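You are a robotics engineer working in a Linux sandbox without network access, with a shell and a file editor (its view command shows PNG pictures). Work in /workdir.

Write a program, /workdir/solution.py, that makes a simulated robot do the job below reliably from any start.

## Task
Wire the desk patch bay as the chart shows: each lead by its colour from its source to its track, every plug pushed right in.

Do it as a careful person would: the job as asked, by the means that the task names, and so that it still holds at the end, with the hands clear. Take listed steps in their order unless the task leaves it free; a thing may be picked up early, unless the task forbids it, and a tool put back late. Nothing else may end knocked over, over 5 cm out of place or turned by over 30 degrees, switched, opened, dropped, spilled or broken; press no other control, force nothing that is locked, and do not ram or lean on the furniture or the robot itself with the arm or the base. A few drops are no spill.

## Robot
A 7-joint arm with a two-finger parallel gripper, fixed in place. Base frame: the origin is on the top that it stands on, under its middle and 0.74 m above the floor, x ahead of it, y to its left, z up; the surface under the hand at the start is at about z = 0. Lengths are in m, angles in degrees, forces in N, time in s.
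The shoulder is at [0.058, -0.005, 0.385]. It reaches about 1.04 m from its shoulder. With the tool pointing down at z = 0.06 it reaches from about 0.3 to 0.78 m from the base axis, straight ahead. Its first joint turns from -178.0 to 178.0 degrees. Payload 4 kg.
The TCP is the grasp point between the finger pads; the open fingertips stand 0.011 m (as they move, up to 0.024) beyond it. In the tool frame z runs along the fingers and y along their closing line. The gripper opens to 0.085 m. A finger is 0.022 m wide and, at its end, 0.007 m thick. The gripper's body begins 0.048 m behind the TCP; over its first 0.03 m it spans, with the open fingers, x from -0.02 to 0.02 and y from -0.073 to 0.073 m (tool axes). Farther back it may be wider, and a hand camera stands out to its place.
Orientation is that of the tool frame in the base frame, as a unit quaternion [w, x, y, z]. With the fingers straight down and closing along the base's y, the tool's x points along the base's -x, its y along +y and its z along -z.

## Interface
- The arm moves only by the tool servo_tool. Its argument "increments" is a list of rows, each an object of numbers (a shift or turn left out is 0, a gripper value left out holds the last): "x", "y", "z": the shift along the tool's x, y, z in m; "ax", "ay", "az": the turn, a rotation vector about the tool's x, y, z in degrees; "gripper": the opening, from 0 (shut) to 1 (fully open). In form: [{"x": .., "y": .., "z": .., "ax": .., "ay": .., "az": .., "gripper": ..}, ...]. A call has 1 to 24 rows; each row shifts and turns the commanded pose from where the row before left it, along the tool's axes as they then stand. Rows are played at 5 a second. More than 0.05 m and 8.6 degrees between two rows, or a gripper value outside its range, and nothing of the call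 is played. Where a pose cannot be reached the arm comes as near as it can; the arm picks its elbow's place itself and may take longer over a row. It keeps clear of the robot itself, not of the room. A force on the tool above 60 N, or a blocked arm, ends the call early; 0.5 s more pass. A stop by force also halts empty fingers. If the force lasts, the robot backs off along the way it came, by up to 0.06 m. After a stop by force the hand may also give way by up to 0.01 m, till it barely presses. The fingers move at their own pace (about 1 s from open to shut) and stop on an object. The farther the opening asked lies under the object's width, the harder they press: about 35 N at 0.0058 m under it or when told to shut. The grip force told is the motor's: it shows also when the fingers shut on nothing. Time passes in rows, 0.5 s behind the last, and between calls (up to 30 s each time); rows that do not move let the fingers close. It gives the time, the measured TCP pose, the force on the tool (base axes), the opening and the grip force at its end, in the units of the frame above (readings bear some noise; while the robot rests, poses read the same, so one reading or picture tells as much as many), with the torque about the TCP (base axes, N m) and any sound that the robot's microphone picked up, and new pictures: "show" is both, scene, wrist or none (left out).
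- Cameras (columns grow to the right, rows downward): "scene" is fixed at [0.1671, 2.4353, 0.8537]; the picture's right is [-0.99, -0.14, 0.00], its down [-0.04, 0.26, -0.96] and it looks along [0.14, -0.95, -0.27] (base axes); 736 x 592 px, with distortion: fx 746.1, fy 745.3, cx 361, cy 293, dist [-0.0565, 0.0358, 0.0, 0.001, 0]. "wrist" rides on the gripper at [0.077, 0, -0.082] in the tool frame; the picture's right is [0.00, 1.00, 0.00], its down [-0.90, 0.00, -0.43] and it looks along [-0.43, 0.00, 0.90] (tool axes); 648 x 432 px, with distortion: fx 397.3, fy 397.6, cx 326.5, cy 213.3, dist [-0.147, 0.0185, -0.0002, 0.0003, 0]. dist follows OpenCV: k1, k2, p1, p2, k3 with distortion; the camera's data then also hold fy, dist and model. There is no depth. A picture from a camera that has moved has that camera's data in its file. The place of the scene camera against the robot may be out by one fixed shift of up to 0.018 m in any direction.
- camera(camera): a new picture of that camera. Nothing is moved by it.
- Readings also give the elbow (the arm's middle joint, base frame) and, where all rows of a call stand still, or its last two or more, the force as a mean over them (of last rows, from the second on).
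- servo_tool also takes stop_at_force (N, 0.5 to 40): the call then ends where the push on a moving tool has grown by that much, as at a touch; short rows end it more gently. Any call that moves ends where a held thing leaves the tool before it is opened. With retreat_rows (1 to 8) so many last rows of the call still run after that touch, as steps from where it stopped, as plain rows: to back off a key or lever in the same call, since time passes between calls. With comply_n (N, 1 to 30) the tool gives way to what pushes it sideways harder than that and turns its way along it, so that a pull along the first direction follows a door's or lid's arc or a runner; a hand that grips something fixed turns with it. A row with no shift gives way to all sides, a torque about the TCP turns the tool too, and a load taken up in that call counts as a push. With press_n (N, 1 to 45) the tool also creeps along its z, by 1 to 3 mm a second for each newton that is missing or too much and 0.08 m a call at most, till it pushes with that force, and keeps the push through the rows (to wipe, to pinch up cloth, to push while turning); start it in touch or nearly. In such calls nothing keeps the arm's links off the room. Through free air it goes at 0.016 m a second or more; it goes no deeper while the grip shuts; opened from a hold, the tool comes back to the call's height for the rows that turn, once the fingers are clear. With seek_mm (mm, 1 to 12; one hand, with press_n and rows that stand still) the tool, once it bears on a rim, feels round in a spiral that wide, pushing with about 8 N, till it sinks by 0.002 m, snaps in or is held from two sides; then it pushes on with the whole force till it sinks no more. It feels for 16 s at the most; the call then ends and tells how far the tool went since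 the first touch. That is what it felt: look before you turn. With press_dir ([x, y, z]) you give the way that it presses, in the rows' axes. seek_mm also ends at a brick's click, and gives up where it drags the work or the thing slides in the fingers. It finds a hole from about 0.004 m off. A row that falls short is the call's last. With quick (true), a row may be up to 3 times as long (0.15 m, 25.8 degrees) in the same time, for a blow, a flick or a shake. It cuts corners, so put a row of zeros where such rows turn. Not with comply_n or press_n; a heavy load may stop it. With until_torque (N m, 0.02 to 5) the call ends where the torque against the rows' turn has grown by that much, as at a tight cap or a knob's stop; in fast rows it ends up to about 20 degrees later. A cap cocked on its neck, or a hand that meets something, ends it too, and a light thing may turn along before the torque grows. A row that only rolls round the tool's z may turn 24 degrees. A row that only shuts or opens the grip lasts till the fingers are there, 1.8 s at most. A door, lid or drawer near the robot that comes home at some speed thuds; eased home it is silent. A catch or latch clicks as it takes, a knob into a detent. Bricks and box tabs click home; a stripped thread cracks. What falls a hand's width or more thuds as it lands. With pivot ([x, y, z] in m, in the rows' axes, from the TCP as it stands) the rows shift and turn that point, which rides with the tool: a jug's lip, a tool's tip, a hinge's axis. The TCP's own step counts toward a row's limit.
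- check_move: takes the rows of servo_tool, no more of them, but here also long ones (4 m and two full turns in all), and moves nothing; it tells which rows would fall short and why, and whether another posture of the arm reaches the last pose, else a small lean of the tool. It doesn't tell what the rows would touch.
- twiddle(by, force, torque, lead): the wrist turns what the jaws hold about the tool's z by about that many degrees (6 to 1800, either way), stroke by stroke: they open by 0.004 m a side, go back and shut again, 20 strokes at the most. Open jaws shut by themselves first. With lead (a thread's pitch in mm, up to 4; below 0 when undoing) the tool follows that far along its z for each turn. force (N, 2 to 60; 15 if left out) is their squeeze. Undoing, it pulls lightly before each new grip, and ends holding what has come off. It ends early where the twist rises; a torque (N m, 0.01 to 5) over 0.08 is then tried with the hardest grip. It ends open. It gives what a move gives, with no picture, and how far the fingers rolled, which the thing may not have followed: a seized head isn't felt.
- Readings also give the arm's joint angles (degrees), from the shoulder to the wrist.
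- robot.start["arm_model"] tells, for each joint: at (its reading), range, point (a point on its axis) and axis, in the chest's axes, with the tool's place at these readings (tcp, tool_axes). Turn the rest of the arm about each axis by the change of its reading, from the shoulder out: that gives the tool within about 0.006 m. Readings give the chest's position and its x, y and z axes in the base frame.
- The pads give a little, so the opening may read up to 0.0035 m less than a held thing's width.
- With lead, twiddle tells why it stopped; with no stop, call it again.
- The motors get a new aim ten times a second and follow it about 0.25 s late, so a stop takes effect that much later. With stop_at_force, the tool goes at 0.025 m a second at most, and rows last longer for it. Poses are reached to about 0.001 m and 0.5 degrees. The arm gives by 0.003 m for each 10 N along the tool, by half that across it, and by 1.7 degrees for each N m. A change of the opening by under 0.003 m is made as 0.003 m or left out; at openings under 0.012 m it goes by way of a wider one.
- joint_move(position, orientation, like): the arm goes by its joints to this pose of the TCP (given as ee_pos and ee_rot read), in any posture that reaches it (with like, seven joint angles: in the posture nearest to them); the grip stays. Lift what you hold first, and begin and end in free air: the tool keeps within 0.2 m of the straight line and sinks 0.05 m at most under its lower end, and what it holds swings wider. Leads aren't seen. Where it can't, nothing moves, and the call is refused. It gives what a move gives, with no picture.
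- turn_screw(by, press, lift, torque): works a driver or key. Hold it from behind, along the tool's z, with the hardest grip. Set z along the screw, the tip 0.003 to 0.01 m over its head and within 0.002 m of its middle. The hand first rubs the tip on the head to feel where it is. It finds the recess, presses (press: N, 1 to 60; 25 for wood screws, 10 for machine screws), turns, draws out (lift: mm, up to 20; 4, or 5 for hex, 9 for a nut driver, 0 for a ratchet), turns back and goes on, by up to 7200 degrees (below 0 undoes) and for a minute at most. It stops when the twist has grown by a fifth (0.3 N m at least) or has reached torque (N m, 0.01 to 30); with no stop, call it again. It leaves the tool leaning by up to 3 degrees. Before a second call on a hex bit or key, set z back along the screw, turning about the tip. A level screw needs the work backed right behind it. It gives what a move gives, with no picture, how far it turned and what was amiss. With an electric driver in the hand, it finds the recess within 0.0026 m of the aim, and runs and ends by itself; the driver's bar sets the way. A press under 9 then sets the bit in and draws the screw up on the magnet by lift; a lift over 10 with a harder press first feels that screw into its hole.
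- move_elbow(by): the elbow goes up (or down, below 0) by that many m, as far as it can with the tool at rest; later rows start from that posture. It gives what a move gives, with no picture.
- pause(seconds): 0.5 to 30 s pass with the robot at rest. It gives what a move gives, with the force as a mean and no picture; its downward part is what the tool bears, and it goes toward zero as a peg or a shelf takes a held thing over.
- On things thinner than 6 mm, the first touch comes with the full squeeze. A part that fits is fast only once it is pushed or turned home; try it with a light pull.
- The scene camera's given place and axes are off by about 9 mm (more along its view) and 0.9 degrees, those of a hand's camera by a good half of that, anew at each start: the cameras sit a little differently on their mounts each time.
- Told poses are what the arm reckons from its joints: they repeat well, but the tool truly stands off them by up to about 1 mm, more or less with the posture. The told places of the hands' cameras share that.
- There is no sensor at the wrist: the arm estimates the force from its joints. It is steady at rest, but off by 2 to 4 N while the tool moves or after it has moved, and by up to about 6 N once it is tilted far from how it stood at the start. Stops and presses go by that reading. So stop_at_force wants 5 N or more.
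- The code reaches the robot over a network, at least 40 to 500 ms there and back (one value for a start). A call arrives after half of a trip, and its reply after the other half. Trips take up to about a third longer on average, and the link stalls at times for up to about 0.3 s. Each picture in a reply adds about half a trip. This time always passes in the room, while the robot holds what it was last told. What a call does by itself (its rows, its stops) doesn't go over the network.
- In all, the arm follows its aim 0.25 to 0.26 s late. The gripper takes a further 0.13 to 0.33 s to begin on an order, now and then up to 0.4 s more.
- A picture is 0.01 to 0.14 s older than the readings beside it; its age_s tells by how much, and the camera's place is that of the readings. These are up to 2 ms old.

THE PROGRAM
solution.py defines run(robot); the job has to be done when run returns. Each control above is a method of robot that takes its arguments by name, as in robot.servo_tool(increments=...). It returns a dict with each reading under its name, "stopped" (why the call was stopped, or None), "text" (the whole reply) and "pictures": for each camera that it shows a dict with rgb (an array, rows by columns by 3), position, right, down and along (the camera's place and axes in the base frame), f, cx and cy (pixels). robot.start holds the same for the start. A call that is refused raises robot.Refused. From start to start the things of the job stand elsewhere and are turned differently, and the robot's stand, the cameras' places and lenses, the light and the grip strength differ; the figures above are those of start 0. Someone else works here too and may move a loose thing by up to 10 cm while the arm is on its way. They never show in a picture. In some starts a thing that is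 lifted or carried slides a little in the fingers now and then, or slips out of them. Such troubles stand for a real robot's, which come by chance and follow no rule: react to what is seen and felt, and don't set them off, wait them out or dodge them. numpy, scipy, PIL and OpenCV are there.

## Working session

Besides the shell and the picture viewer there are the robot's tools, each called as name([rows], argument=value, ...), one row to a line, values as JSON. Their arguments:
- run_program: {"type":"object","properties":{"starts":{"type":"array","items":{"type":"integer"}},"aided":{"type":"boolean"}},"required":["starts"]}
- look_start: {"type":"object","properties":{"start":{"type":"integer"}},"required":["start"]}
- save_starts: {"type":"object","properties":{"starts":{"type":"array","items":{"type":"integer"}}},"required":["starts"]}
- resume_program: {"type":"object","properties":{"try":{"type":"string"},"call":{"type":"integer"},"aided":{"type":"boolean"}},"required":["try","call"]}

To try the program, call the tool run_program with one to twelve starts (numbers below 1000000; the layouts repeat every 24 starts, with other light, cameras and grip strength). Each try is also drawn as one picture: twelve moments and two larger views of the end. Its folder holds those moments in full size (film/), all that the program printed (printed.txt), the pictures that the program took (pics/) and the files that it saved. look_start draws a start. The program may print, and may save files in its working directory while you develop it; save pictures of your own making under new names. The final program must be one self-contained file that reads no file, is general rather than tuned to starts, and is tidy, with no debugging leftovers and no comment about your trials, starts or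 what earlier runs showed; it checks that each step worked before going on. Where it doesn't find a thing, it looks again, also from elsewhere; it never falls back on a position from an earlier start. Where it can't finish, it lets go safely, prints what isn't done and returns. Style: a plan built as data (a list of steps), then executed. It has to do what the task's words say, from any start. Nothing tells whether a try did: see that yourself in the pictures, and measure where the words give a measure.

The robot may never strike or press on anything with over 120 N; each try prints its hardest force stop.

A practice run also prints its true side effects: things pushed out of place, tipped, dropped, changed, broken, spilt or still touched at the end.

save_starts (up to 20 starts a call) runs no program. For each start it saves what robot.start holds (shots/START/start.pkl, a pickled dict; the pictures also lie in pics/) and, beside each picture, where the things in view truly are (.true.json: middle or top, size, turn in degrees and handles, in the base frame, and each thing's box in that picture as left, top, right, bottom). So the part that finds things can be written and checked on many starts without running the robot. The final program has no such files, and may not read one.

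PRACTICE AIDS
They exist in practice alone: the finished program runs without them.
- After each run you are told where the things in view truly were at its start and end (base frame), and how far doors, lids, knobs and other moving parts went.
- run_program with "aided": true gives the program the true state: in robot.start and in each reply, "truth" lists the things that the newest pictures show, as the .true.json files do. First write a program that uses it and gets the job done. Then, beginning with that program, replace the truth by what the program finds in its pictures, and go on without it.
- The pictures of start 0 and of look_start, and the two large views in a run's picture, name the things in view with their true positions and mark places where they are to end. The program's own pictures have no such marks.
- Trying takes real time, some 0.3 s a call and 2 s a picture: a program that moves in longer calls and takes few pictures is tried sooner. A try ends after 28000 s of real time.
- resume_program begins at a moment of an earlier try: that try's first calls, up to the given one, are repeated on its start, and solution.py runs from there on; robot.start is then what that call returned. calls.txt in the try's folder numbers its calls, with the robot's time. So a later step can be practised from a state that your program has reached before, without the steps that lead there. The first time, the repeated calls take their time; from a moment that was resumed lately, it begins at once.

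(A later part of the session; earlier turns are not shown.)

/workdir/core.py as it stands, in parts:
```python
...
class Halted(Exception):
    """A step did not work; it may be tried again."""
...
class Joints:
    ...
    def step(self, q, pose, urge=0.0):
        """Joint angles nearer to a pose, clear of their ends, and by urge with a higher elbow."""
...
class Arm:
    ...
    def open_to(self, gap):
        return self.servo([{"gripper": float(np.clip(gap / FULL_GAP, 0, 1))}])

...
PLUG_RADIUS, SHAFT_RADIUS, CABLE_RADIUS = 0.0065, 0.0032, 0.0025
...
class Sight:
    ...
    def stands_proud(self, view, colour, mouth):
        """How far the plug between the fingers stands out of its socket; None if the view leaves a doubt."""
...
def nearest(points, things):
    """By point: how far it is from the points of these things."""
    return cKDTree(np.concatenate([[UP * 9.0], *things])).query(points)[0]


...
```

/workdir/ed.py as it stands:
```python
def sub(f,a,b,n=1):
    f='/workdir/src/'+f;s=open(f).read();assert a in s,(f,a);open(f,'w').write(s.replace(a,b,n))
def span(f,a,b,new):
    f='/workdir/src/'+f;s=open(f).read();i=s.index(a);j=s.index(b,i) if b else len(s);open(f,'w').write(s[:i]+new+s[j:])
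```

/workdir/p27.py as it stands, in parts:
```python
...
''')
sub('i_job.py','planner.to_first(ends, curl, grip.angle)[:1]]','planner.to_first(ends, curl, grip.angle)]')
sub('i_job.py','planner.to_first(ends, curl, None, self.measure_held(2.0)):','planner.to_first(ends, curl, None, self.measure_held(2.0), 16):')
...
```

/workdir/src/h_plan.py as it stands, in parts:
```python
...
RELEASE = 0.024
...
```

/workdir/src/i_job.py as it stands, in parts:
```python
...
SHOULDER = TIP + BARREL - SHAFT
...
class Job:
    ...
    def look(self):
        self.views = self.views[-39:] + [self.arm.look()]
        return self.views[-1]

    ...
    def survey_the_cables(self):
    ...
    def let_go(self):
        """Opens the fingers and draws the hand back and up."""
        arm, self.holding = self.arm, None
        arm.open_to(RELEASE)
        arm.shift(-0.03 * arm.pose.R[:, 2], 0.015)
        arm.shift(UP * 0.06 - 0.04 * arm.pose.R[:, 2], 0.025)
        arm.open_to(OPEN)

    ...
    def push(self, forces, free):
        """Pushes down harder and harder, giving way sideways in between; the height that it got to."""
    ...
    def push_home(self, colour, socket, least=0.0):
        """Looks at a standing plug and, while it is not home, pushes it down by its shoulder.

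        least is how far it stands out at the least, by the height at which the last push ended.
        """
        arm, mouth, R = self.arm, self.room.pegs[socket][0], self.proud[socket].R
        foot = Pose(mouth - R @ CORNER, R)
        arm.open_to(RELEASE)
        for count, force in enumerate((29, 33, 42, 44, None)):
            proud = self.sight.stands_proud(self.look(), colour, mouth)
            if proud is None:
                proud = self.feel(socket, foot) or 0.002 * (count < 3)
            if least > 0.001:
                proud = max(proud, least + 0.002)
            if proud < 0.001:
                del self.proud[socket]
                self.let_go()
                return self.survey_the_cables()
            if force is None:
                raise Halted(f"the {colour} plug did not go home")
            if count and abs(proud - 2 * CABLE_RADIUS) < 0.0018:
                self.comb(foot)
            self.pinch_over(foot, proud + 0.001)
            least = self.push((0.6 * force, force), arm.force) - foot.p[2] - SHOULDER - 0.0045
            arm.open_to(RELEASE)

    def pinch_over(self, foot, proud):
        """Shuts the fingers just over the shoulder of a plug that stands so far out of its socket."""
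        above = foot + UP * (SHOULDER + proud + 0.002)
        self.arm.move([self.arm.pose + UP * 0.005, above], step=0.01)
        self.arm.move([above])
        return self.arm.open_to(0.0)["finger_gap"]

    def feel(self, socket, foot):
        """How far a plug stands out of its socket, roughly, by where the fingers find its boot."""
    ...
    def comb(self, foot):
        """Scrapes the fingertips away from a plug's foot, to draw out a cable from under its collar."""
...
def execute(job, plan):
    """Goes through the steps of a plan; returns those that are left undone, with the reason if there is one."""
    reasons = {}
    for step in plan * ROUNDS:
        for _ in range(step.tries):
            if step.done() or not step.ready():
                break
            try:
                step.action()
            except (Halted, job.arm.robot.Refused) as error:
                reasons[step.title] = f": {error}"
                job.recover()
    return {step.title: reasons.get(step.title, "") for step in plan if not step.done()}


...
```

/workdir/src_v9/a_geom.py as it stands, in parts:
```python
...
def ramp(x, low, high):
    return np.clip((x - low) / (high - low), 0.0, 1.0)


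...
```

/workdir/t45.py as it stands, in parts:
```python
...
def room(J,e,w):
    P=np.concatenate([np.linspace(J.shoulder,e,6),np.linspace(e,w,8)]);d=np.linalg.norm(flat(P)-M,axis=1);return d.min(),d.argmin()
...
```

```bash
cd /workdir && cat src/h_plan.py
```

```text
# ---------------------------------------------------------------- grips and carries

OPEN = 0.028
RELEASE = 0.024
HOVER = 0.012
# By the row of a lead's first socket: the sense in which its cable has to curl so that its arch
# keeps off the sockets that are still to be filled.
CURL = {TRACK: 1, SOURCE: -1}
# By that sense: how far out and how askew the other plug comes to lie, and in which directions.
REST = {1: (0.235, -18.0), -1: (0.215, 25.0)}
REST_WAYS = {1: (245, 235, 255, 265, 275, 225), -1: (278, 268, 288, 258)}
# How it may lie off that: round the first plug, and turned by its springy cable.
REST_SPREAD = ((-10, 15), (0, 0), (0, 25), (10, 15))
LEAN = 45.0
PLUG_ANGLES = (30, 35, 40, 45, 50, 55, 60)
# Ways to carry a tethered plug: with the hand tilted or upright, and with the wrist first bent
# over the other way or not. That frees it where it would else run into the end of its range.
STYLES = ((False, False), (False, True), (True, False), (True, True))


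def plug_bite(height):
    """How far the pads reach past a plug's axis: to the ground if that is near."""
    return max(height - 0.0006, 0.0057) if height < 0.014 else 0.008


class Grip:
    """A tool pose that pinches a plug or a piece of cable, and what it costs."""

    def __init__(self, plug, side, angle, bite, flip=False, reach=0.0):
        """The hand comes from `side`, at `angle` to the plug, and reaches `bite` past its axis.

        A piece of cable is given as a plug too, with how far along the cable it is as `reach`.
        """
        sin, cos = np.sin(np.radians(angle)), np.cos(np.radians(angle))
        R = axes(plug.way * cos - side * sin, plug.way * sin + side * cos)
        corner = np.array([-PAD_HALF * np.sign(cos), 0.0, PAD_END])
        p = plug.at(-0.005 * np.sign(cos)) - side * bite - R @ corner
        self.pose = Pose(p, R * [-1, -1, 1] if flip else R)
        self.plug, self.side, self.angle, self.bite, self.flip = plug, side, angle, bite, flip
        self.held = plug.moved(self.pose.inverse())
        self.reach, self.radius = reach, CABLE_RADIUS if reach else PLUG_RADIUS
        self.cost, self.skew, self.to_plugs = 0.0, 0, None

    @property
    def before(self):
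        return self.pose + (self.side * 0.04 - self.pose.R[:, 2] * 0.03)

    @property
    def lifted(self):
        return self.pose + UP * 0.06

    @property
    def drop_height(self):
        """How high the held thing's middle is let go, with all of it just over the table."""
        return max(self.radius, self.bite) + 0.003 + TIP * abs(self.plug.way[2])

    def fitted(self, plug):
        """The same grip for a corrected plug."""
        plug = plug.skewed(self.skew)
        side = UP if plug.middle[2] < 0.014 else self.side
        side = unit(side - plug.way * (side @ plug.way))
        bite = plug_bite(plug.middle[2]) if plug.middle[2] < 0.02 else self.bite
        grip = Grip(plug, side, self.angle, bite, self.flip)
        grip.skew = self.skew
        return grip


def held_at(angle):
    """A plug in the tool's frame, as a grip at this angle takes it off the table."""
    return Grip(Plug(UP, heading(0.0)), UP, angle, plug_bite(PLUG_RADIUS)).held


def upright(held, facing, tip, lean=0.0, toward=None):
    """The tool's pose that holds a plug straight down, the fingers leaning toward `facing`.

    With lean, the plug's boot is tipped that way or `toward`, so that the cable hangs on that side.
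    """
    R = (turn(np.cross(UP, facing if toward is None else toward), lean) @ axes(-UP, -facing)
         @ axes(held.way, np.array([1.0, 0.0, -1.0])).T)
    return Pose(tip - R @ held.at(TIP), R)


def wrapping(facing, way):
    """The cost of a cable that leaves the hand this way: behind the fingers it winds round them."""
    return (np.maximum(between(facing, way) - 60, 0) / 30) ** 2


class Planner:
    """Chooses grips and paths.

    Its directions are in degrees round the bay: 0 is the end where the robot stands, 90 the back.
    """

    CELL = 0.005

    def __init__(self, room, sight):
        self.room, self.sight = room, sight
        self.joints, self.bay = room.arm.joints, sight.bay
        self.side = np.sign(self.bay.into(self.joints.shoulder)[0])
        self.known, self.shunned, self.tried_rests, self.tried_entries = {}, [], [], []
        self.taken = None

    def way(self, degrees):
        return (heading(degrees) * [self.side, 1, 1]) @ self.bay.R.T

    def spot(self, x, y):
        """The place on the table that is x toward the robot's end and y toward the back."""
        return flat(self.bay.p) + np.multiply.outer(x, self.way(0.0)) + np.multiply.outer(y, self.way(90.0))

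    def mouth(self, socket):
        return self.bay.out(SOCKETS[socket])

    def nearness(self, socket):
        return self.side * socket[1], socket[0] == TRACK

    def curl(self, strand):
        """The sense in which a plug's cable curls, or 0 if it hardly does."""
        bearings = bearing(np.array([piece.way for piece in strand[6:] if piece.score > 0.5]).reshape(-1, 3))
        turned = self.side * wrap(np.diff(bearings)).sum()
        return int(-np.sign(turned)) * (abs(turned) > 60)

    def map_table(self, views, but):
        ticks = np.arange(-0.75, 0.75, self.CELL)
        self.taken = ~self.sight.bare(views, level_grid(self.bay, ticks, ticks, 0.002 - BAY_HEIGHT), but)

    def clutter(self, points):
        """Whether anything but bare table is under these points."""
        cells = np.clip(np.rint((self.bay.into(points) + 0.75) / self.CELL), 0, len(self.taken) - 1)
        return self.taken[cells[..., 1].astype(int), cells[..., 0].astype(int)] | (
            PLATE.distance(flat(points) + UP * 0.08) < 0.03)

    def strip(self, start, way, length, width):
        """The share of a strip of the table that is not bare."""
        return self.clutter(level_grid(Pose(start, axes(UP, way)), np.arange(0.0, length, 0.007),
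                                       np.arange(-width / 2, width / 2, 0.007))).mean()

    def crowding(self, p, R, gap, margin, but=None):
        """By pose: a cost for what is near the hand, and 100 or more for what is in its way."""
        room = self.room
        fingers, body = room.clearance(p, R, gap)
        pegs = room.distances(p, R, gap, [v for k, v in room.pegs.items() if k != but]).min(1) - PLUG_RADIUS
        return (100.0 * ((fingers < margin) | (body < min(10 * margin, 0.008)) | (pegs < 0.003))
                + ramp(body, 0.03, 0.008) + ramp(pegs, 0.012, 0.003) + room.brush(p, R, gap))

    def priced(self, grips, gap, views):
        """The grips that can be taken, the cheapest first."""
        if not grips:
            return []
        p, R = stacked([grip.pose for grip in grips])
        before = stacked([grip.before for grip in grips])[0]
        cost = np.maximum(self.joints.strain(p, R), self.joints.strain(before, R)) + [g.cost for g in grips]
        keep = np.argsort(cost)[:min(np.sum(cost < 100), 400)]
        if not len(keep):
            return []
        grips, p, R, before, cost = [grips[k] for k in keep], p[keep], R[keep], before[keep], cost[keep]
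        cost += self.crowding(p, R, gap, 0.0003) + self.crowding(before, R, gap, 0.003) / 2
        tips = np.array([[(x, side * (gap / 2 + y), PAD_END) for x in (-PAD_HALF, 0.0, PAD_HALF)
                          for y in np.arange(-0.004, 0.0081, 0.002)] for side in (-1, 1)])
        tips = tips @ R.transpose(0, 2, 1)[:, None] + p[:, None, None]
        cost += 100.0 * (tips[..., 2].min((1, 2)) < -0.0015)
        if views:
            low = tips[..., 2] < 0.012
            bare = np.any([self.sight.bare([view], flat(tips) + UP * 0.002) for view in views], 0)
            cost += 8 * ramp(np.max(np.sum(low & ~bare, 2) / (low.sum(2) + 0.1), 1), 0.0, 0.25)
        tethers = self.room.distances(p, R, gap, self.room.tethers.values())
        cost += np.sqrt(ramp(tethers, 0.004, -0.006).sum(1) + 1) - 1
        for failed in self.shunned:
            near = np.linalg.norm([grip.plug.middle - failed.plug.middle for grip in grips], axis=1) < 0.012
            cost += near * (2.5 + 2.0 * (R[:, :, 2] @ failed.pose.R[:, 2] > 0.9))
        for grip, value in zip(grips, cost):
            grip.cost = value
        return sorted((grip for grip in grips if grip.cost < 50), key=lambda grip: grip.cost)

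    def around(self, plug, angles, flips, reach=0.0):
        """Yields grips from above on a plug, or on a piece of cable so far along it."""
        height = plug.middle[2] - self.sight.ground(plug.middle)
        bite = min(height + 0.001, 0.012) if reach else plug_bite(height)
        rolls = (0,) if height < 0.014 else range(-180, 180, 20)
        skews = np.arange(-2, 3) * (18 if reach else 13) if height < 0.014 else (0,)
        for roll, skew, angle, flip in itertools.product(rolls, skews, angles, flips):
            part = plug.skewed(skew)
            grip = Grip(part, turn(part.way, roll) @ axes(part.way, UP + 1e-3)[:, 0], angle, bite, flip, reach)
            grip.skew, grip.cost = skew, (skew / (36 if reach else 18)) ** 2 + 0.7 * flip * (angle > 90)
            if grip.pose.R[2, 2] < -0.3:
                yield grip

    def plug_grips(self, plug, views):
        """Grips by which a plug can be put into a socket, the cheapest first."""
        grips = list(self.around(plug, PLUG_ANGLES, (False,)))
        for grip in grips:
            grip.cost += abs(grip.angle - 40) / 30 + max(grip.angle - 50, 0) / 3
        return self.priced(grips, OPEN, views)

    def any_grips(self, plugs, strands, views, tethered=False):
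        """Grips that are good enough to move a lead: on a plug from any side, or on the cable.

        The cable is best taken near a loose plug, or at its middle if both plugs are loose.
        """
        angles, flips = range(30, 151, 15), (False, True)
        on_plugs = [grip for plug in plugs for grip in self.around(plug, angles, flips)]
        on_cable, count = [], 15 if tethered else 17
        for plug, strand in zip(plugs, strands):
            for piece, reach in zip(strand[2:count:2], ALONG_CABLE[2::2]):
                near = tethered or reach < 0.1
                off = abs(reach - 0.05) + 0.04 * (not tethered) if near else abs(reach - 0.18)
                for grip in self.around(piece, angles, flips, reach) if piece.score > 1.5 else ():
                    grip.cost += 1.5 + abs(grip.angle - 90) / 35 + 15 * off
                    grip.to_plugs = flat(np.mean([end.middle for end in ([plug] if near else plugs)], 0) - piece.middle)
                    on_cable.append(grip)
        grips = self.priced(on_plugs, OPEN, views) + self.priced(on_cable, OPEN, views)
        return sorted(grips, key=lambda grip: grip.cost)

    def entries(self, socket, held, margin=0.001):
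        """By direction that the fingers face: the cost of holding a plug over a socket."""
        facings = np.arange(0, 360, 5)
        p, R = stacked([upright(held, facing, self.mouth(socket)) for facing in self.way(facings)])
        cost = np.maximum(self.joints.strain(p - UP * SHAFT, R), self.joints.strain(p + UP * 0.06, R))
        cost += self.crowding(p - UP * SHAFT, R, RELEASE, margin, socket)
        cost += np.mean([self.crowding(p + UP * rise, R, RELEASE, margin, socket) for rise in (0.0, 0.04)], 0)
        sight_lines = np.linspace(self.mouth(socket) + UP * 0.01, p + R @ self.room.arm.lens.mount.p, 20)
        others = [*self.room.cords.values(), *(peg for other, peg in self.room.pegs.items() if other != socket)]
        cost += 1.2 * ramp(nearest(sight_lines, others).min(0), 0.016, 0.008)
        for facing in (facing for tried, facing in self.tried_entries if tried == socket):
            cost += 2.5 * ramp(between(self.way(facings), facing), 35, 10)
        return dict(zip(facings.tolist(), cost))

    def refaced(self, socket, held, facing):
        """The direction near facing that suits a plug as it truly lies between the pads, or None."""
        cost, degrees = min((cost + (between(self.way(degrees), facing) / 10) ** 2, degrees)
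                            for degrees, cost in self.entries(socket, held, 0.0001).items())
        return self.way(degrees) if cost < 45 else None

    def recalled(self, work, *details):
        """The result of some work, kept until the room changes."""
        if (work, details) not in self.known:
            self.known[work, details] = work(*details)
        return self.known[work, details]

    def usual_entries(self, socket, angle):
        return self.entries(socket, held_at(angle))

    def carry_cost(self, held, path):
        """The cost of what is near the hand and its plug on a path, and of the arm's strain."""
        p, R = stacked(along_path(path, 0.03, 15))
        plug = held.at(np.linspace(0.0, TIP, 4)) @ R.transpose(0, 2, 1) + p[:, None]
        near = nearest(plug, self.room.cords.values()).min(1)
        return (self.crowding(p, R, 2 * PLUG_RADIUS, 0.003).max() + self.joints.strain(p, R).max()
                + ramp(near, 0.02, 0.005).sum() / 2)

    # ---- a lead's first plug

    def rest(self, socket, curl, degrees, reach=0.0):
        """A lead's second plug as it waits on the table, in this direction from the first.

        With reach, it is the piece of its cable that is so far along.
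        """
        out, skew = REST[curl]
        rise = 0.45 * max(reach - 0.03, 0.0)
        return Plug(flat(self.mouth(socket)) + self.way(degrees) * (out - 0.65 * reach) + UP * (PLUG_RADIUS + rise),
                    self.way(degrees + skew * (1 - 4 * reach)) - UP * min(10 * rise, 0.3))

    def patch(self, socket, curl, degrees):
        """Points on the table that should be bare for a plug to wait there."""
        rest = self.rest(socket, curl, degrees)
        return level_grid(Pose(flat(rest.middle), axes(UP, rest.way)), np.arange(-0.05, 0.07, 0.004),
                          np.arange(-0.044, 0.045, 0.004), CABLE_RADIUS)

    def second_cost(self, ends, curl, degrees, sprung):
        rest = self.rest(ends[0], curl, degrees)
        plans = self.to_second(Plug(rest.middle, turn(UP, -self.side * curl * sprung) @ rest.way), (), ends, 1)
        return min([plan[0] for plan in plans] + [35.0])

    def rest_costs(self, ends):
        """By (curl, direction) of a rest: the cost of going on from there, where the plug may lie a little off.

        The last lead may curl either way.
        """
        usual, last = CURL[ends[0][0]], len(self.room.pegs) >= 10
        return {(curl, degrees): ((degrees - REST_WAYS[curl][0]) / 25) ** 2 + 2.0 * (curl != usual) + np.mean(
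            [self.recalled(self.second_cost, ends, curl, degrees + off, sprung) for off, sprung in REST_SPREAD])
            for curl in (usual, -usual)[:1 + last] for degrees in REST_WAYS[curl]}

    def curls(self, ends):
        """The senses in which a lead may curl, the better one first."""
        rests = self.rest_costs(ends)
        good = [rest for rest in sorted(rests, key=rests.get) if rests[rest] < min(rests.values()) + 6]
        return list(dict.fromkeys(curl for curl, _ in good))

    def first_choices(self, ends, curl, entries):
        """(cost, direction of the rest, direction that the fingers face) for a lead's first plug."""
        rests, ahead = self.rest_costs(ends), 17.5 - 7.5 * curl
        least = min(rests.values())
        return [min(((rests[curl, degrees] - least) / 2 + cost + (wrap(facing + ahead - degrees) / 35) ** 2,
                     degrees, facing) for facing, cost in entries.items()) for degrees in REST_WAYS[curl]]

    def laying(self, held, socket, curl, degrees, facing):
        """(cost, path) that draw the dangling plug along the table to its rest, and end over the socket."""
        mouth = self.mouth(socket)
        degrees += 4.0 + 18.0 * curl
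        for start, rise in itertools.product((0, 1, 2), (0.0, 0.035)):
            first = degrees + curl * (90 + 10 * curl - 25 * start)
            toward = degrees + curl * (135 + 10 * curl - 8 * start)
            out = self.way(degrees) * (0.3 - 0.01 * curl) - self.way(toward - 73 * curl) * 0.083
            # Each stop: the shares of the way in and of the hand's turn, the height and the lean.
            stops = ((-0.25, 0.0, 0.32, LEAN), (-0.25, 0.0, 0.27, LEAN), (0.0, 0.0, 0.09, LEAN),
                     (0.45, 0.4, 0.075 + rise, 40), (0.9, 1.0, 0.06 + rise, 24))
            path = [upright(held, self.way(first + (facing - first) * turned), flat(mouth) + out * (1 - part) + UP * z,
                            lean, self.way(toward + (facing - toward) * turned)) for part, turned, z, lean in stops]
            yield (0.4 * start + 20 * rise,
                   self.room.eased(path[:3]) + path[3:] + [upright(held, self.way(facing), mouth + UP * HOVER)])

    def to_first(self, ends, curl, angle, held=None, count=1):
        """So many (cost, rest, facing, path) for a lead's first plug, the cheapest first."""
        socket, plans = ends[0], []
        entries = self.entries(socket, held) if held else self.recalled(self.usual_entries, socket, angle)
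        held = held or held_at(angle)
        for cost, degrees, facing in self.first_choices(ends, curl, entries):
            cost += 30 * self.clutter(self.patch(socket, curl, degrees)).mean()
            for extra, path in self.laying(held, socket, curl, degrees, facing):
                plans.append((cost + extra + self.carry_cost(held, path[:-1]), self.rest(socket, curl, degrees),
                              self.way(facing), path))
        plans.sort(key=lambda plan: plan[0])
        feasible = (plan for plan in plans if plan[0] < 50 and self.joints.manage(plan[3]))
        return list(itertools.islice(feasible, count))

    # ---- a lead's second plug

    def descent(self, held, mouth, facing, top, aside, lean):
        """From the carrying height down beside a socket, and in from the side as the plug comes upright."""
        beside = mouth - facing * aside
        return [*self.room.eased([upright(held, facing, flat(beside) + UP * top, lean),
                                  upright(held, facing, flat(beside) + UP * min(top - 0.02, 0.12), lean / 3)]),
                upright(held, facing, beside + UP * (HOVER + 0.008), aside * 200),
                upright(held, facing, mouth + UP * HOVER)]

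    def orbits(self, start, goal, anchor, height, style, reach=0.0):
        """(cost, path) that take a tethered plug round its anchor toward goal; see STYLES.

        The cost is mostly that of the twist that this puts into the cable.
        """
        anchor, (tilted, bent_over) = flat(self.mouth(anchor)), style
        first, last = flat(start.p) - anchor, flat(goal.p) - anchor
        height = min(height, 0.32 - reach)
        widest = min(np.interp(height, (0.14, 0.26), (0.2, 0.12)), np.sqrt((0.28 - reach) ** 2 - (height - 0.09) ** 2))
        radii = (min(np.linalg.norm(first), widest), widest * 0.8, min(np.linalg.norm(last), widest))
        yaw = bearing(start.R[:, 1]) + 90
        turned = wrap(bearing(goal.R[:, 1]) + 90 - bearing(last) - yaw + bearing(first))
        swing, shares = wrap(bearing(last) - bearing(first)), np.arange(6) / 6
        for swing in [swing] + [swing - 360 * np.sign(swing)] * bool(abs(swing) > 120):
            places = anchor + heading(bearing(first) + swing * shares) * np.interp(shares, (0, 0.4, 1), radii)[:, None]
            places[:, 2] = np.maximum(height - 0.04 * (shares == 0), start.p[2])
            lift, skip = [start + (UP * 0.04 - unit(first) * 0.01)], 0
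            if bent_over:
                skip = 1 + np.sum(np.linalg.norm(flat(places[:2] - self.joints.shoulder), axis=1) < 0.36)
                lift += [Pose(places[skip - 1], start.R), *self.joints.bent_over(Pose(places[skip - 1], start.R))]
            path = []
            for t, place in zip(shares[skip:], places[skip:]):
                down = unit(lift[-1].R[:, 2] * (1 - t) + goal.R[:, 2] * t) if tilted else -UP
                path.append(Pose(place, turn(np.cross(down, UP), between(down, -UP))
                                 @ axes(-UP, heading(yaw + (swing + turned) * t))))
            yield ((turned - swing) / 120) ** 2 + 0.5 * tilted + 0.5 * bent_over, lift + self.room.eased(path)

    def crossings(self, grip, ends, facing):
        """Yields (cost, path) that take a tethered plug over the cables to its socket, the best first."""
        for style in STYLES:
            options = []
            for top, aside in itertools.product((0.1, 0.135, 0.17, 0.205), (0.04, 0.01)):
                lean = max(grip.angle - 35, 10) if style[0] else LEAN
                descent = self.descent(grip.held, self.mouth(ends[1]), facing, top, aside, lean)
                for cost, path in self.orbits(grip.pose, descent[0], ends[0], top + 0.045, style):
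                    cost += self.carry_cost(grip.held, path + descent[:3]) + 8 * top - 20 * aside
                    options.append((cost, path + descent))
            yield from (option for option in sorted(options, key=lambda option: option[0])[:2] if option[0] < 50)

    def to_second(self, plug, views, ends, count=5):
        """(cost, grip, facing, path) for a lead's second plug, the cheapest first."""
        first, second = ends
        home = self.mouth(first) - self.mouth(second)
        inward = self.way(90.0 if second[0] == TRACK else 270.0)
        pairs = []
        for grip in self.plug_grips(plug, views):
            entries = [(cost + wrapping(self.way(degrees), home) + between(self.way(degrees), inward) / 45, degrees)
                       for degrees, cost in self.recalled(self.usual_entries, second, grip.angle).items()]
            grip.cost += wrapping(np.cross(UP, grip.pose.R[:, 1]), flat(plug.middle - self.mouth(first)))
            pairs += [(grip.cost + cost, grip, self.way(degrees))
                      for cost, degrees in sorted(entries)[:7:3] if cost < 30]
        plans = []
        for cost, grip, facing in sorted(pairs, key=lambda pair: pair[0])[:4 + 4 * count]:
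            options = []
            for extra, path in self.crossings(grip, ends, facing):
                whole = [grip.before, grip.pose, *path]
                if self.joints.manage(whole):
                    easy = self.joints.manage(whole, COMFORT)
                    options.append((cost + extra + 6 * (not easy), grip, facing, path))
                    if easy:
                        break
            plans += sorted(options, key=lambda plan: plan[0])[:1]
            if len(plans) == count:
                break
        return sorted(plans, key=lambda plan: plan[0])

    def returns(self, start, grip, ends):
        """Paths that lay a tethered plug at a rest, the cheapest first."""
        anchor, options, rests = ends[0], [], self.rest_costs(ends)
        for (curl, degrees), there in rests.items():
            rest = self.rest(anchor, curl, degrees, grip.reach)
            laid = Grip(rest, axes(rest.way, UP)[:, 0], grip.angle, 0.0, grip.flip).pose + UP * 0.002
            above = laid + (UP * 0.05 - flat(rest.way) * 0.02)
            there += 5 * sum(np.linalg.norm(laid.p - place) < 0.03 for place in self.tried_rests) - min(rests.values())
            for height, style in itertools.product((0.12, 0.17, 0.23), STYLES[:3]):
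                for cost, path in self.orbits(start, laid, anchor, height, style, grip.reach):
                    path += [above, laid]
                    options.append((there + cost / 3 + self.carry_cost(grip.held, path) + 4 * height, path))
        return [path for cost, path in sorted(options, key=lambda option: option[0]) if cost < 70]

    # ---- a whole lead

    def lanes(self, grip, aside=False):
        """Paths that set a gripped lead down as it lay, where a plug is then easily taken.

        With aside, it has to be off the part of the table where second plugs wait.
        """
        ahead, span = (grip.to_plugs, np.linalg.norm(grip.to_plugs)) if grip.reach else (grip.plug.way, 0.0)
        ends = self.spot(*np.meshgrid(np.arange(-0.48, 0.49, 0.04), np.arange(-0.32, 0.17, 0.03))).reshape(-1, 3)
        ends = ends[~self.clutter(ends[:, None] + 0.05 * heading(np.arange(0.0, 360.0, 30.0))).any(1)]
        front = Box((-0.21, -0.33, -0.1), (0.16, -0.1, 0.1), Pose(self.spot(0, 0), self.bay.R * [self.side, 1, 1]))
        lanes = []
        for way in self.way(np.arange(0.0, 360.0, 15.0)):
            spin = turn(UP, bearing(way) - bearing(ahead))
            laid = Pose(spin @ (grip.pose.p - grip.plug.middle) + UP * grip.drop_height - way * span,
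                        spin @ grip.pose.R)
            down = [laid + (way * max(span, 0.13) + UP * z) for z in (0.35, 0.3 - span / 2)] + [laid]
            later = [Grip(Plug(UP * PLUG_RADIUS, turn(UP, skew) @ way), UP, 40, 0.0057) for skew in (-20, 20)]
            poses = down + [grip.pose for grip in later] + [grip.before for grip in later]
            strain = np.max([self.joints.strain(ends + q.p, np.tile(q.R, (len(ends), 1, 1))) for q in poses], 0)
            for end, cost in zip(ends[strain < 4], strain[strain < 4]):
                cost += 30 * self.strip(end + way * 0.07, -way, 0.27, 0.13) + between(way, self.way(210.0)) / 60
                cost += np.linalg.norm(end - self.spot(-0.1, -0.23)) / 0.2
                cost += aside * 60 * ramp(front.distance(end - np.outer((-0.05, 0.06, 0.17), way)), 0.04, -0.06).mean()
                lanes.append((cost, [pose + end for pose in poses]))
        lanes = [(cost + self.crowding(*stacked(poses), OPEN, 0.0003).max(), poses[:3])
                 for cost, poses in sorted(lanes, key=lambda lane: lane[0])[:150]]
        return [path for cost, path in sorted(lanes, key=lambda lane: lane[0]) if cost < 50]
```

```bash
cd /workdir && cat trace.py && cat ev.sh lg.sh && cat e30.py
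```

```text
# ---- development tracing
import pickle,time,traceback,functools
LOG=open('log.txt','w')
np.set_printoptions(precision=4,suppress=True,linewidth=170)
STATE={'t':0,'calls':0,'truth':[]}
def log(*a): print('%6.1f #%d'%(STATE['t'],STATE['calls']),*a,file=LOG,flush=True)
VIEWS=[]
def short(x):
    if isinstance(x,Plug): return 'Plug(%s %s %.2f)'%(np.round(x.middle,4),np.round(x.way,2),x.score)
    if isinstance(x,Grip): return 'Grip(%s a%d%s c%.1f %s s%d)'%('cable%d'%(x.reach*100) if x.reach else '',x.angle,'f'*x.flip,x.cost,short(x.plug),x.skew)
    if isinstance(x,Pose): return 'Pose(%s z%s)'%(np.round(x.p,3),np.round(x.R[:,2],2))
    if isinstance(x,View): return 'V%d'%x.number
    if isinstance(x,(list,tuple)): return '['+', '.join(short(y) for y in x[:3])+(' ..%d'%len(x) if len(x)>3 else '')+']'
    if isinstance(x,np.ndarray): return str(np.round(x,3))
    if isinstance(x,float): return '%.4g'%x
    return str(x)[:80]
def hook(cls,name,after=None,before=True):
    f=getattr(cls,name)
    @functools.wraps(f)
    def g(self,*a,**k):
        if before: log('>',name,*map(short,a),k or '')
        t=time.process_time()
        try: r=f(self,*a,**k)
        except Halted as e:
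            if not hasattr(e,'told'):
                e.told=1;log('!',name,e);dump()
            raise
        if after: after(self,r,a,time.process_time()-t)
        return r
    setattr(cls,name,g)
def pdir(t):
    s=np.sin(np.radians(t['tilt']));return heading(np.float64(t['yaw']-90))*s-UP*np.cos(np.radians(t['tilt']))
def err(p,colour):
    T=[t for t in STATE['truth'] if t['name']==colour+' plug']
    if not T: return ''
    t=min(T,key=lambda t:np.linalg.norm(p.at(.012)-t['centre']))
    return 'err %s tilt %d/%d'%(np.round((p.at(.012)-t['centre'])*1000,1),between(p.way,-UP),t['tilt'])
def dump():
    j=STATE.get('job')
    if not j or not j.planner: return
    h=j.holding
    pickle.dump(dict(pose=(j.arm.pose.p,j.arm.pose.R),gap=j.arm.gap,angles=j.arm.angles,pegs=j.room.pegs,cords=j.room.cords,tethers=j.room.tethers,taken=j.planner.taken,nviews=len(VIEWS),wiring=j.wiring,
        holding=h and (h[0],h[1].held.middle,h[1].held.way)),open('state%d.pkl'%STATE['calls'],'wb'))
_init=Job.__init__
def __init(s,r): _init(s,r);STATE['job']=s
Job.__init__=__init
class Spy:
    def __init__(s,r): s.r=r;s.Refused=r.Refused;s.start=r.start
    def __getattr__(s,n):
        f=getattr(s.r,n)
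        def g(**k):
            STATE['calls']+=1
            try: r=f(**k)
            except s.Refused as e: log('REFUSED',n,str(e)[:300]);raise
            STATE['t']=r.get('time_s',STATE['t']);STATE['reply']=r
            if r.get('truth'): STATE['truth']=r['truth']
            if r.get('stopped'): log('STOP',r['stopped'][:70],r['ee_pos'],r['wrist_force'])
            if r.get('sound'): log('SOUND',r['sound'])
            if n=='check_move' and 'every row is in reach' not in r['text']: log('check:',r['text'][:110].replace('\n',' '))
            if n=='joint_move': log('joint_move',r['joint angles'])
            return r
        return g
def _look(self,v,a,t): v.number=len(VIEWS);VIEWS.append(dict(told=(v.told.p,v.told.R),tool=(v.tool.p,v.tool.R),gap=v.gap,truth=[t for t in STATE['truth'] if 'plug' in t['name'] or 'lead' in t['name']],png=cv2.imencode('.png',v.image)[1].tobytes()));log('view',len(VIEWS)-1,np.round(v.camera.p,2))
hook(Arm,'look',_look,False)
for n in ('first_end','second_end','fetch','take','insert','find_the_bay','read_the_chart','survey_the_table','put_down','straighten','make_room','mend','comb'): hook(Job,n)
hook(Job,'measure_the_bay',lambda s,r,a,t:log('bay',s.bay.p,bearing(s.bay.R[:,0]),s.arm.lens.mount.p,s.wiring))
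hook(Job,'press',lambda s,r,a,t:log('pressed',a,s.arm.pose.p,s.arm.force,s.arm.gap),False)
hook(Job,'checked',lambda s,r,a,t:log('checked',r and short(r.plug),err(r.plug,a[0]) if r and r.radius>.004 else ''),False)
hook(Sight,'plugs',lambda s,r,a,t:log('plugs',a[1],[short(p)+err(p,a[1]) for p in r]),False)
HELD=[]
def _held(s,r,a,t):
    c=s.holding[0];w=r.moved(s.arm.pose);log('in hand',short(r),s.arm.gap,err(w,c))
    HELD.append((len(VIEWS)-1,c,r.middle,r.way,[t for t in STATE['truth'] if t['name']==c+' plug']))
hook(Job,'measure_held',_held,False)
def mir(s,v): return v@s.bay.R*[s.planner.side,1,1]
def _found(s,r,a,t):
    o=[]
    for p in r[0]:
        c=mir(s,p.middle-flat(s.bay.p));o.append('(%.3f %.3f %.3f h%d)'%(*c,bearing(mir(s,p.way))%360))
        if s.plugged(a[0]): c=mir(s,p.middle-flat(s.planner.mouth(s.ends(a[0])[0])));o.append('r%d D%d'%(np.linalg.norm(c[:2])*1000,bearing(c)%360))
    log('found',a[0],*o)
hook(Job,'find',_found,False)
TRACKS=[]
_follow=Arm.follow
def follow(s,path,*a,**k):
    q=s.angles.copy();p0=s.pose;r=_follow(s,path,*a,**k);TRACKS.append((q,[(p.p,p.R) for p in [p0,*path]],s.angles.copy(),r))
    if not r: log('fell short',s.angles)
    return r
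Arm.follow=follow
def _proud(s,r,a,t):
    T=[t for t in STATE['truth'] if t['name'].endswith('plug') and np.linalg.norm(flat(t['centre']-a[2]))<.01]
    log('proud','?' if r is None else '%.1f'%(r*1000),[t['centre'][2] for t in T])
hook(Sight,'stands_proud',_proud,False)
hook(Sight,'littered',lambda s,r,a,t:r and log('littered'),False)
hook(Job,'feel',lambda s,r,a,t:log('felt',r),False)
hook(Job,'pinch_over',lambda s,r,a,t:log('pinched',r),False)
hook(Arm,'swing',lambda s,r,a,t:log('joint_move',r,np.round(a[0]),s.angles),False)
hook(Planner,'curls',lambda s,r,a,t:log('curls',r,{k:round(float(v),1) for k,v in s.rest_costs(a[0]).items()},'%.1fs'%t),False)
deg=lambda s,v:round(bearing(v@s.bay.R*[s.side,1,1])%360)
hook(Planner,'to_second',lambda s,r,a,t:len(a)>3 or log('to second',[(round(float(x[0]),1),x[1].angle,round(bearing(x[2]@s.bay.R*[s.side,1,1])%360),round(float(x[3][3].p[2]),2)) for x in r],'%.1fs'%t),False)
hook(Room,'travel',lambda s,r,a,t:r or log('travel failed',short(a[0])),False)
hook(Planner,'to_first',lambda s,r,a,t:len(a)<4 or log('to first',a[1],[(round(float(x[0]),1),deg(s,x[1].middle-flat(s.mouth(a[0][0]))),deg(s,x[2]),int(x[3][4].p[2]*1000)) for x in r],'%.1fs'%t),False)
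hook(Planner,'lanes',lambda s,r,a,t:log('lanes',len(r),short(r[:1]),'%.1fs'%t),False)
hook(Planner,'any_grips',lambda s,r,a,t:log('any grips',len(a[1]),short(r),'%.1fs'%t),False)
hook(Sight,'cable',lambda s,r,a,t:CORDS.append((a[1],r,[v.number for v in a[0]])),False)
CORDS=[]
hook(Job,'trace',lambda s,r,a,t:log('traced',[(''.join(str(int(np.clip(q.score+.5,0,9))) for q in S),int(sum(wrap(bearing(b.way)-bearing(a.way)) for a,b in zip(S[6:],S[7:])))) for S in r]),False)
hook(Job,'survey_the_cables',lambda s,r,a,t:dump(),False)
_run=run
def run(robot):
    try: _run(Spy(robot))
    except Exception: log(traceback.format_exc()[-300:])
    finally:
        pickle.dump(TRACKS,open('tracks.pkl','wb'))
        pickle.dump((CORDS,HELD),open('cords.pkl','wb'))
        pickle.dump(VIEWS,open('views.pkl','wb'))
#!/bin/bash
# one line per step: failures only
for s in "$@"; do f=$(ls -d runs/${RUN}*_start$s/log.txt | tail -1); echo == $f
python3 - $f <<'P'
import sys,re
out=[''];last=None
for l in open(sys.argv[1]):
    m=re.match(r' *([\d.]+) #(\d+) (.*)',l)
    if not m:
        if 'Error' in l or 'line' in l: out.append('\n'+l.strip()[:150])
        continue
    n,t=m[2],m[3]
    if re.match(r'> (first_end|second_end|mend)',t): w=t.split();out.append('\n#%s %s %s:'%(n,w[1][0:3],w[2]))
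    elif re.match(r'> (fetch|straighten|nudge|pull|sweep|comb)',t): out.append(' '+t.split()[1])
    elif t[0]=="!" and len(t.split())>2:
        msg=t.split(' ',2)[2][:70]
        out.append(' [#%s %s]'%(n,msg))
    elif t.startswith('STOP') and 'force on the tool changed' in t: out.append(' seek')
    elif t.startswith('STOP') and 'it sank' not in t: out.append(' STOP#%s(%s)'%(n,t.split(':',1)[-1][1:40]))
    elif t.startswith('found') and ' D' in t: out.append(' '+re.sub(r'.* h(\d+)\) r(\d+) D(\d+).*',r'r\2D\3h\1',t))
    elif t.startswith('joint_move'): out.append('' if out[-1] in (' J','') else ' J')
    elif t.startswith('> take') and 'cable' in t: out.append(' c'+(re.search(r'cable(\d+)',t) or 'xx')[1])
    elif t.startswith('SOUND'): out.append(' '+t[:40])
    elif t.startswith('littered'): out.append(' L')
    elif t.startswith('felt'): out.append(' f%d'%(float(t.split()[1])*1000))
    elif t.startswith('proud'): out.append(' p'+t.split()[1])
seen=set()
for line in ''.join(out).split('\n'):
    k=re.sub(r'#\d+|red|yellow|green|blue|white|orange','',line)
    if '[' in k and k in seen: continue
    seen.add(k)
    if line: print(line)
P
done
#!/bin/bash
# lg.sh start from to [width]
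f=$(ls -d runs/${RUN}*_start$1/log.txt | tail -1)
awk -v a=$2 -v b=$3 '{n=substr($2,2)+0; if (n>=a && n<=b) print}' $f | grep -v " view " | sed 's/np.float64//g' | cut -c8-${4:-200}
_order=Job.order
Job.order=lambda s:_order(s)[:3]
_pg=Planner.plug_grips
def pg(s,plug,views):
    G=_pg(s,plug,views)
    if len(views) and len(s.room.pegs)%2:
        for g in G: g.cost+=-(g.angle-40)*.45-abs(g.skew)*.15+3
    return sorted(G,key=lambda g:g.cost)
Planner.plug_grips=pg
```

```bash
cd /workdir && cat > p28.py <<'EOF'
from ed import *
span('i_job.py','        for count, force in enumerate((29, 33, 42, 44, None)):','    def pinch_over','''        for count, force in enumerate((29, 33, 42, 44, None)):
            proud = self.sight.stands_proud(self.look(), colour, mouth)
            if proud is None:
                proud = self.feel(socket, foot) or 0.002 * (count < 3)
            if count and proud < 0.001 and (least < 0.001 or count > 2):
                del self.proud[socket]
                self.let_go()
                return self.survey_the_cables()
            if force is None:
                raise Halted(f"the {colour} plug did not go home")
            if count and abs(proud - 2 * CABLE_RADIUS) < 0.0018:
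                self.comb(foot)
            self.pinch_over(foot, max(proud, least + 0.002 * (least > 0.001)) + 0.001)
            least = self.push((0.6 * force, force), arm.force) - foot.p[2] - SHOULDER - 0.006
            arm.open_to(RELEASE)

''')
sub('i_job.py','"""Looks at a standing plug and, while it is not home, pushes it down by its shoulder.','"""Pushes a standing plug down by its shoulder, until it is seen or felt to be home.')
sub('h_plan.py','''        others = [*self.room.cords.values(), *(peg for other, peg in self.room.pegs.items() if other != socket)]
        cost += 1.2 * ramp(nearest(sight_lines, others).min(0), 0.016, 0.008)
''','''        pegs = [peg for other, peg in self.room.pegs.items() if other != socket]
        for weight, things in ((1.2, self.room.cords.values()), (1.8, pegs)):
            cost += weight * ramp(nearest(sight_lines, things).min(0), 0.016, 0.008)
''')
sub('i_job.py','''                reasons[step.title] = f": {error}"
''','''                reasons[step.title] = f": {error}"
                print(f"Setback: {step.title}: {error}")
''')
EOF
python3 p28.py && ./build.sh && sed -n 1,140p src/a_geom.py
```

```text
"""Wires the desk patch bay as its chart shows, with the hand camera alone."""
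import contextlib
import itertools
from collections import namedtuple
from functools import partial

import cv2
import numpy as np
from scipy import ndimage
from scipy.optimize import least_squares, linear_sum_assignment
from scipy.spatial import cKDTree
from scipy.spatial.transform import Rotation

UP = np.array([0.0, 0.0, 1.0])


# ---------------------------------------------------------------- geometry

def unit(v):
    v = np.asarray(v, float)
    return v / np.maximum(np.linalg.norm(v, axis=-1, keepdims=True), 1e-12)


def flat(v):
    return np.asarray(v, float) * [1.0, 1.0, 0.0]


def heading(degrees):
    a = np.radians(degrees)
    return np.stack([np.cos(a), np.sin(a), np.zeros_like(a)], -1)


def bearing(v):
    return np.degrees(np.arctan2(v[..., 1], v[..., 0]))


def wrap(degrees):
    return (degrees + 180.0) % 360.0 - 180.0


def ramp(x, low, high):
    return np.clip((x - low) / (high - low), 0.0, 1.0)


def between(a, b):
    return np.degrees(np.arccos(np.clip(np.sum(unit(a) * unit(b), -1), -1.0, 1.0)))


def turn(axis, degrees):
    return Rotation.from_rotvec(unit(axis) * np.radians(degrees)).as_matrix()


def axes(z, x_hint):
    """Rotation matrices with the given z and with x as near to x_hint as it can be."""
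    z = unit(z)
    x = unit(x_hint - z * np.sum(z * x_hint, -1, keepdims=True))
    z = np.broadcast_to(z, x.shape)
    return np.stack([x, np.cross(z, x), z], -1)


class Pose:
    """A place p and axes R (as columns) in the base frame."""

    def __init__(self, p, R):
        self.p, self.R = np.asarray(p, float), np.asarray(R, float)

    def __matmul__(self, other):
        return Pose(self.p + self.R @ other.p, self.R @ other.R)

    def __add__(self, shift):
        return Pose(self.p + shift, self.R)

    def inverse(self):
        return Pose(-self.R.T @ self.p, self.R.T)

    def out(self, points):
        return np.asarray(points, float) @ self.R.T + self.p

    def into(self, points):
        return (np.asarray(points, float) - self.p) @ self.R

    def angle_to(self, other):
        return np.degrees(np.arccos(np.clip((np.sum(self.R * other.R) - 1) / 2, -1.0, 1.0)))

    def toward(self, other, step, angle):
        """Evenly spaced poses from here (left out) to other, at most step and angle apart."""
        count = int(max(1, np.ceil(np.linalg.norm(other.p - self.p) / step),
                        np.ceil(self.angle_to(other) / angle)))
        parts = np.arange(1, count + 1)[:, None] / count
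        spins = Rotation.from_rotvec(parts * Rotation.from_matrix(self.R.T @ other.R).as_rotvec())
        return [Pose(self.p + t * (other.p - self.p), self.R @ r)
                for t, r in zip(parts, spins.as_matrix())]


def along_path(poses, step, angle):
    """The poses of a path, its first included, filled in to the given spacing."""
    return [poses[0]] + [p for a, b in zip(poses, poses[1:]) for p in a.toward(b, step, angle)]


def stacked(poses):
    return np.array([q.p for q in poses]), np.array([q.R for q in poses])


class Box:
    def __init__(self, low, high, pose=None):
        low, high = np.array(low, float), np.array(high, float)
        self.middle, self.half = (low + high) / 2, np.abs(high - low) / 2
        self.pose = pose or Pose(np.zeros(3), np.eye(3))

    def distance(self, points):
        over = np.abs(self.pose.into(points) - self.middle) - self.half
        return np.linalg.norm(np.maximum(over, 0), axis=-1) + np.minimum(over.max(-1), 0)

    def edges(self, spacing):
        """Points along the twelve edges."""
        ticks = [np.linspace(-1, 1, int(np.ceil(2 * h / spacing)) + 1) for h in self.half]
        grid = np.array(list(itertools.product(*ticks)))
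        grid = grid[(np.abs(grid) == 1).sum(1) >= 2]
        return self.pose.out(self.middle + grid * self.half)

    def hides(self, eye, points):
        """Whether the box lies on the way from eye to each of the points."""
        start = self.pose.into(eye) - self.middle
        way = self.pose.into(points) - self.middle - start
        way = np.where(np.abs(way) < 1e-9, 1e-9, way)
        a, b = (-self.half - start) / way, (self.half - start) / way
        near, far = np.minimum(a, b).max(-1), np.maximum(a, b).min(-1)
        return (near < far) & (far > 0) & (near < 1)


# ---------------------------------------------------------------- pictures

class Lens:
    """The hand camera: its optics, and how it truly sits against its told place."""

    def __init__(self, picture, tool):
        self.focal = np.array([picture["f"], picture.get("fy", picture["f"])], float)
        self.centre = np.array([picture["cx"], picture["cy"]], float)
        self.dist = np.array(picture.get("dist", np.zeros(5)), float)
        self.size = np.array(picture["rgb"].shape[1::-1])
```

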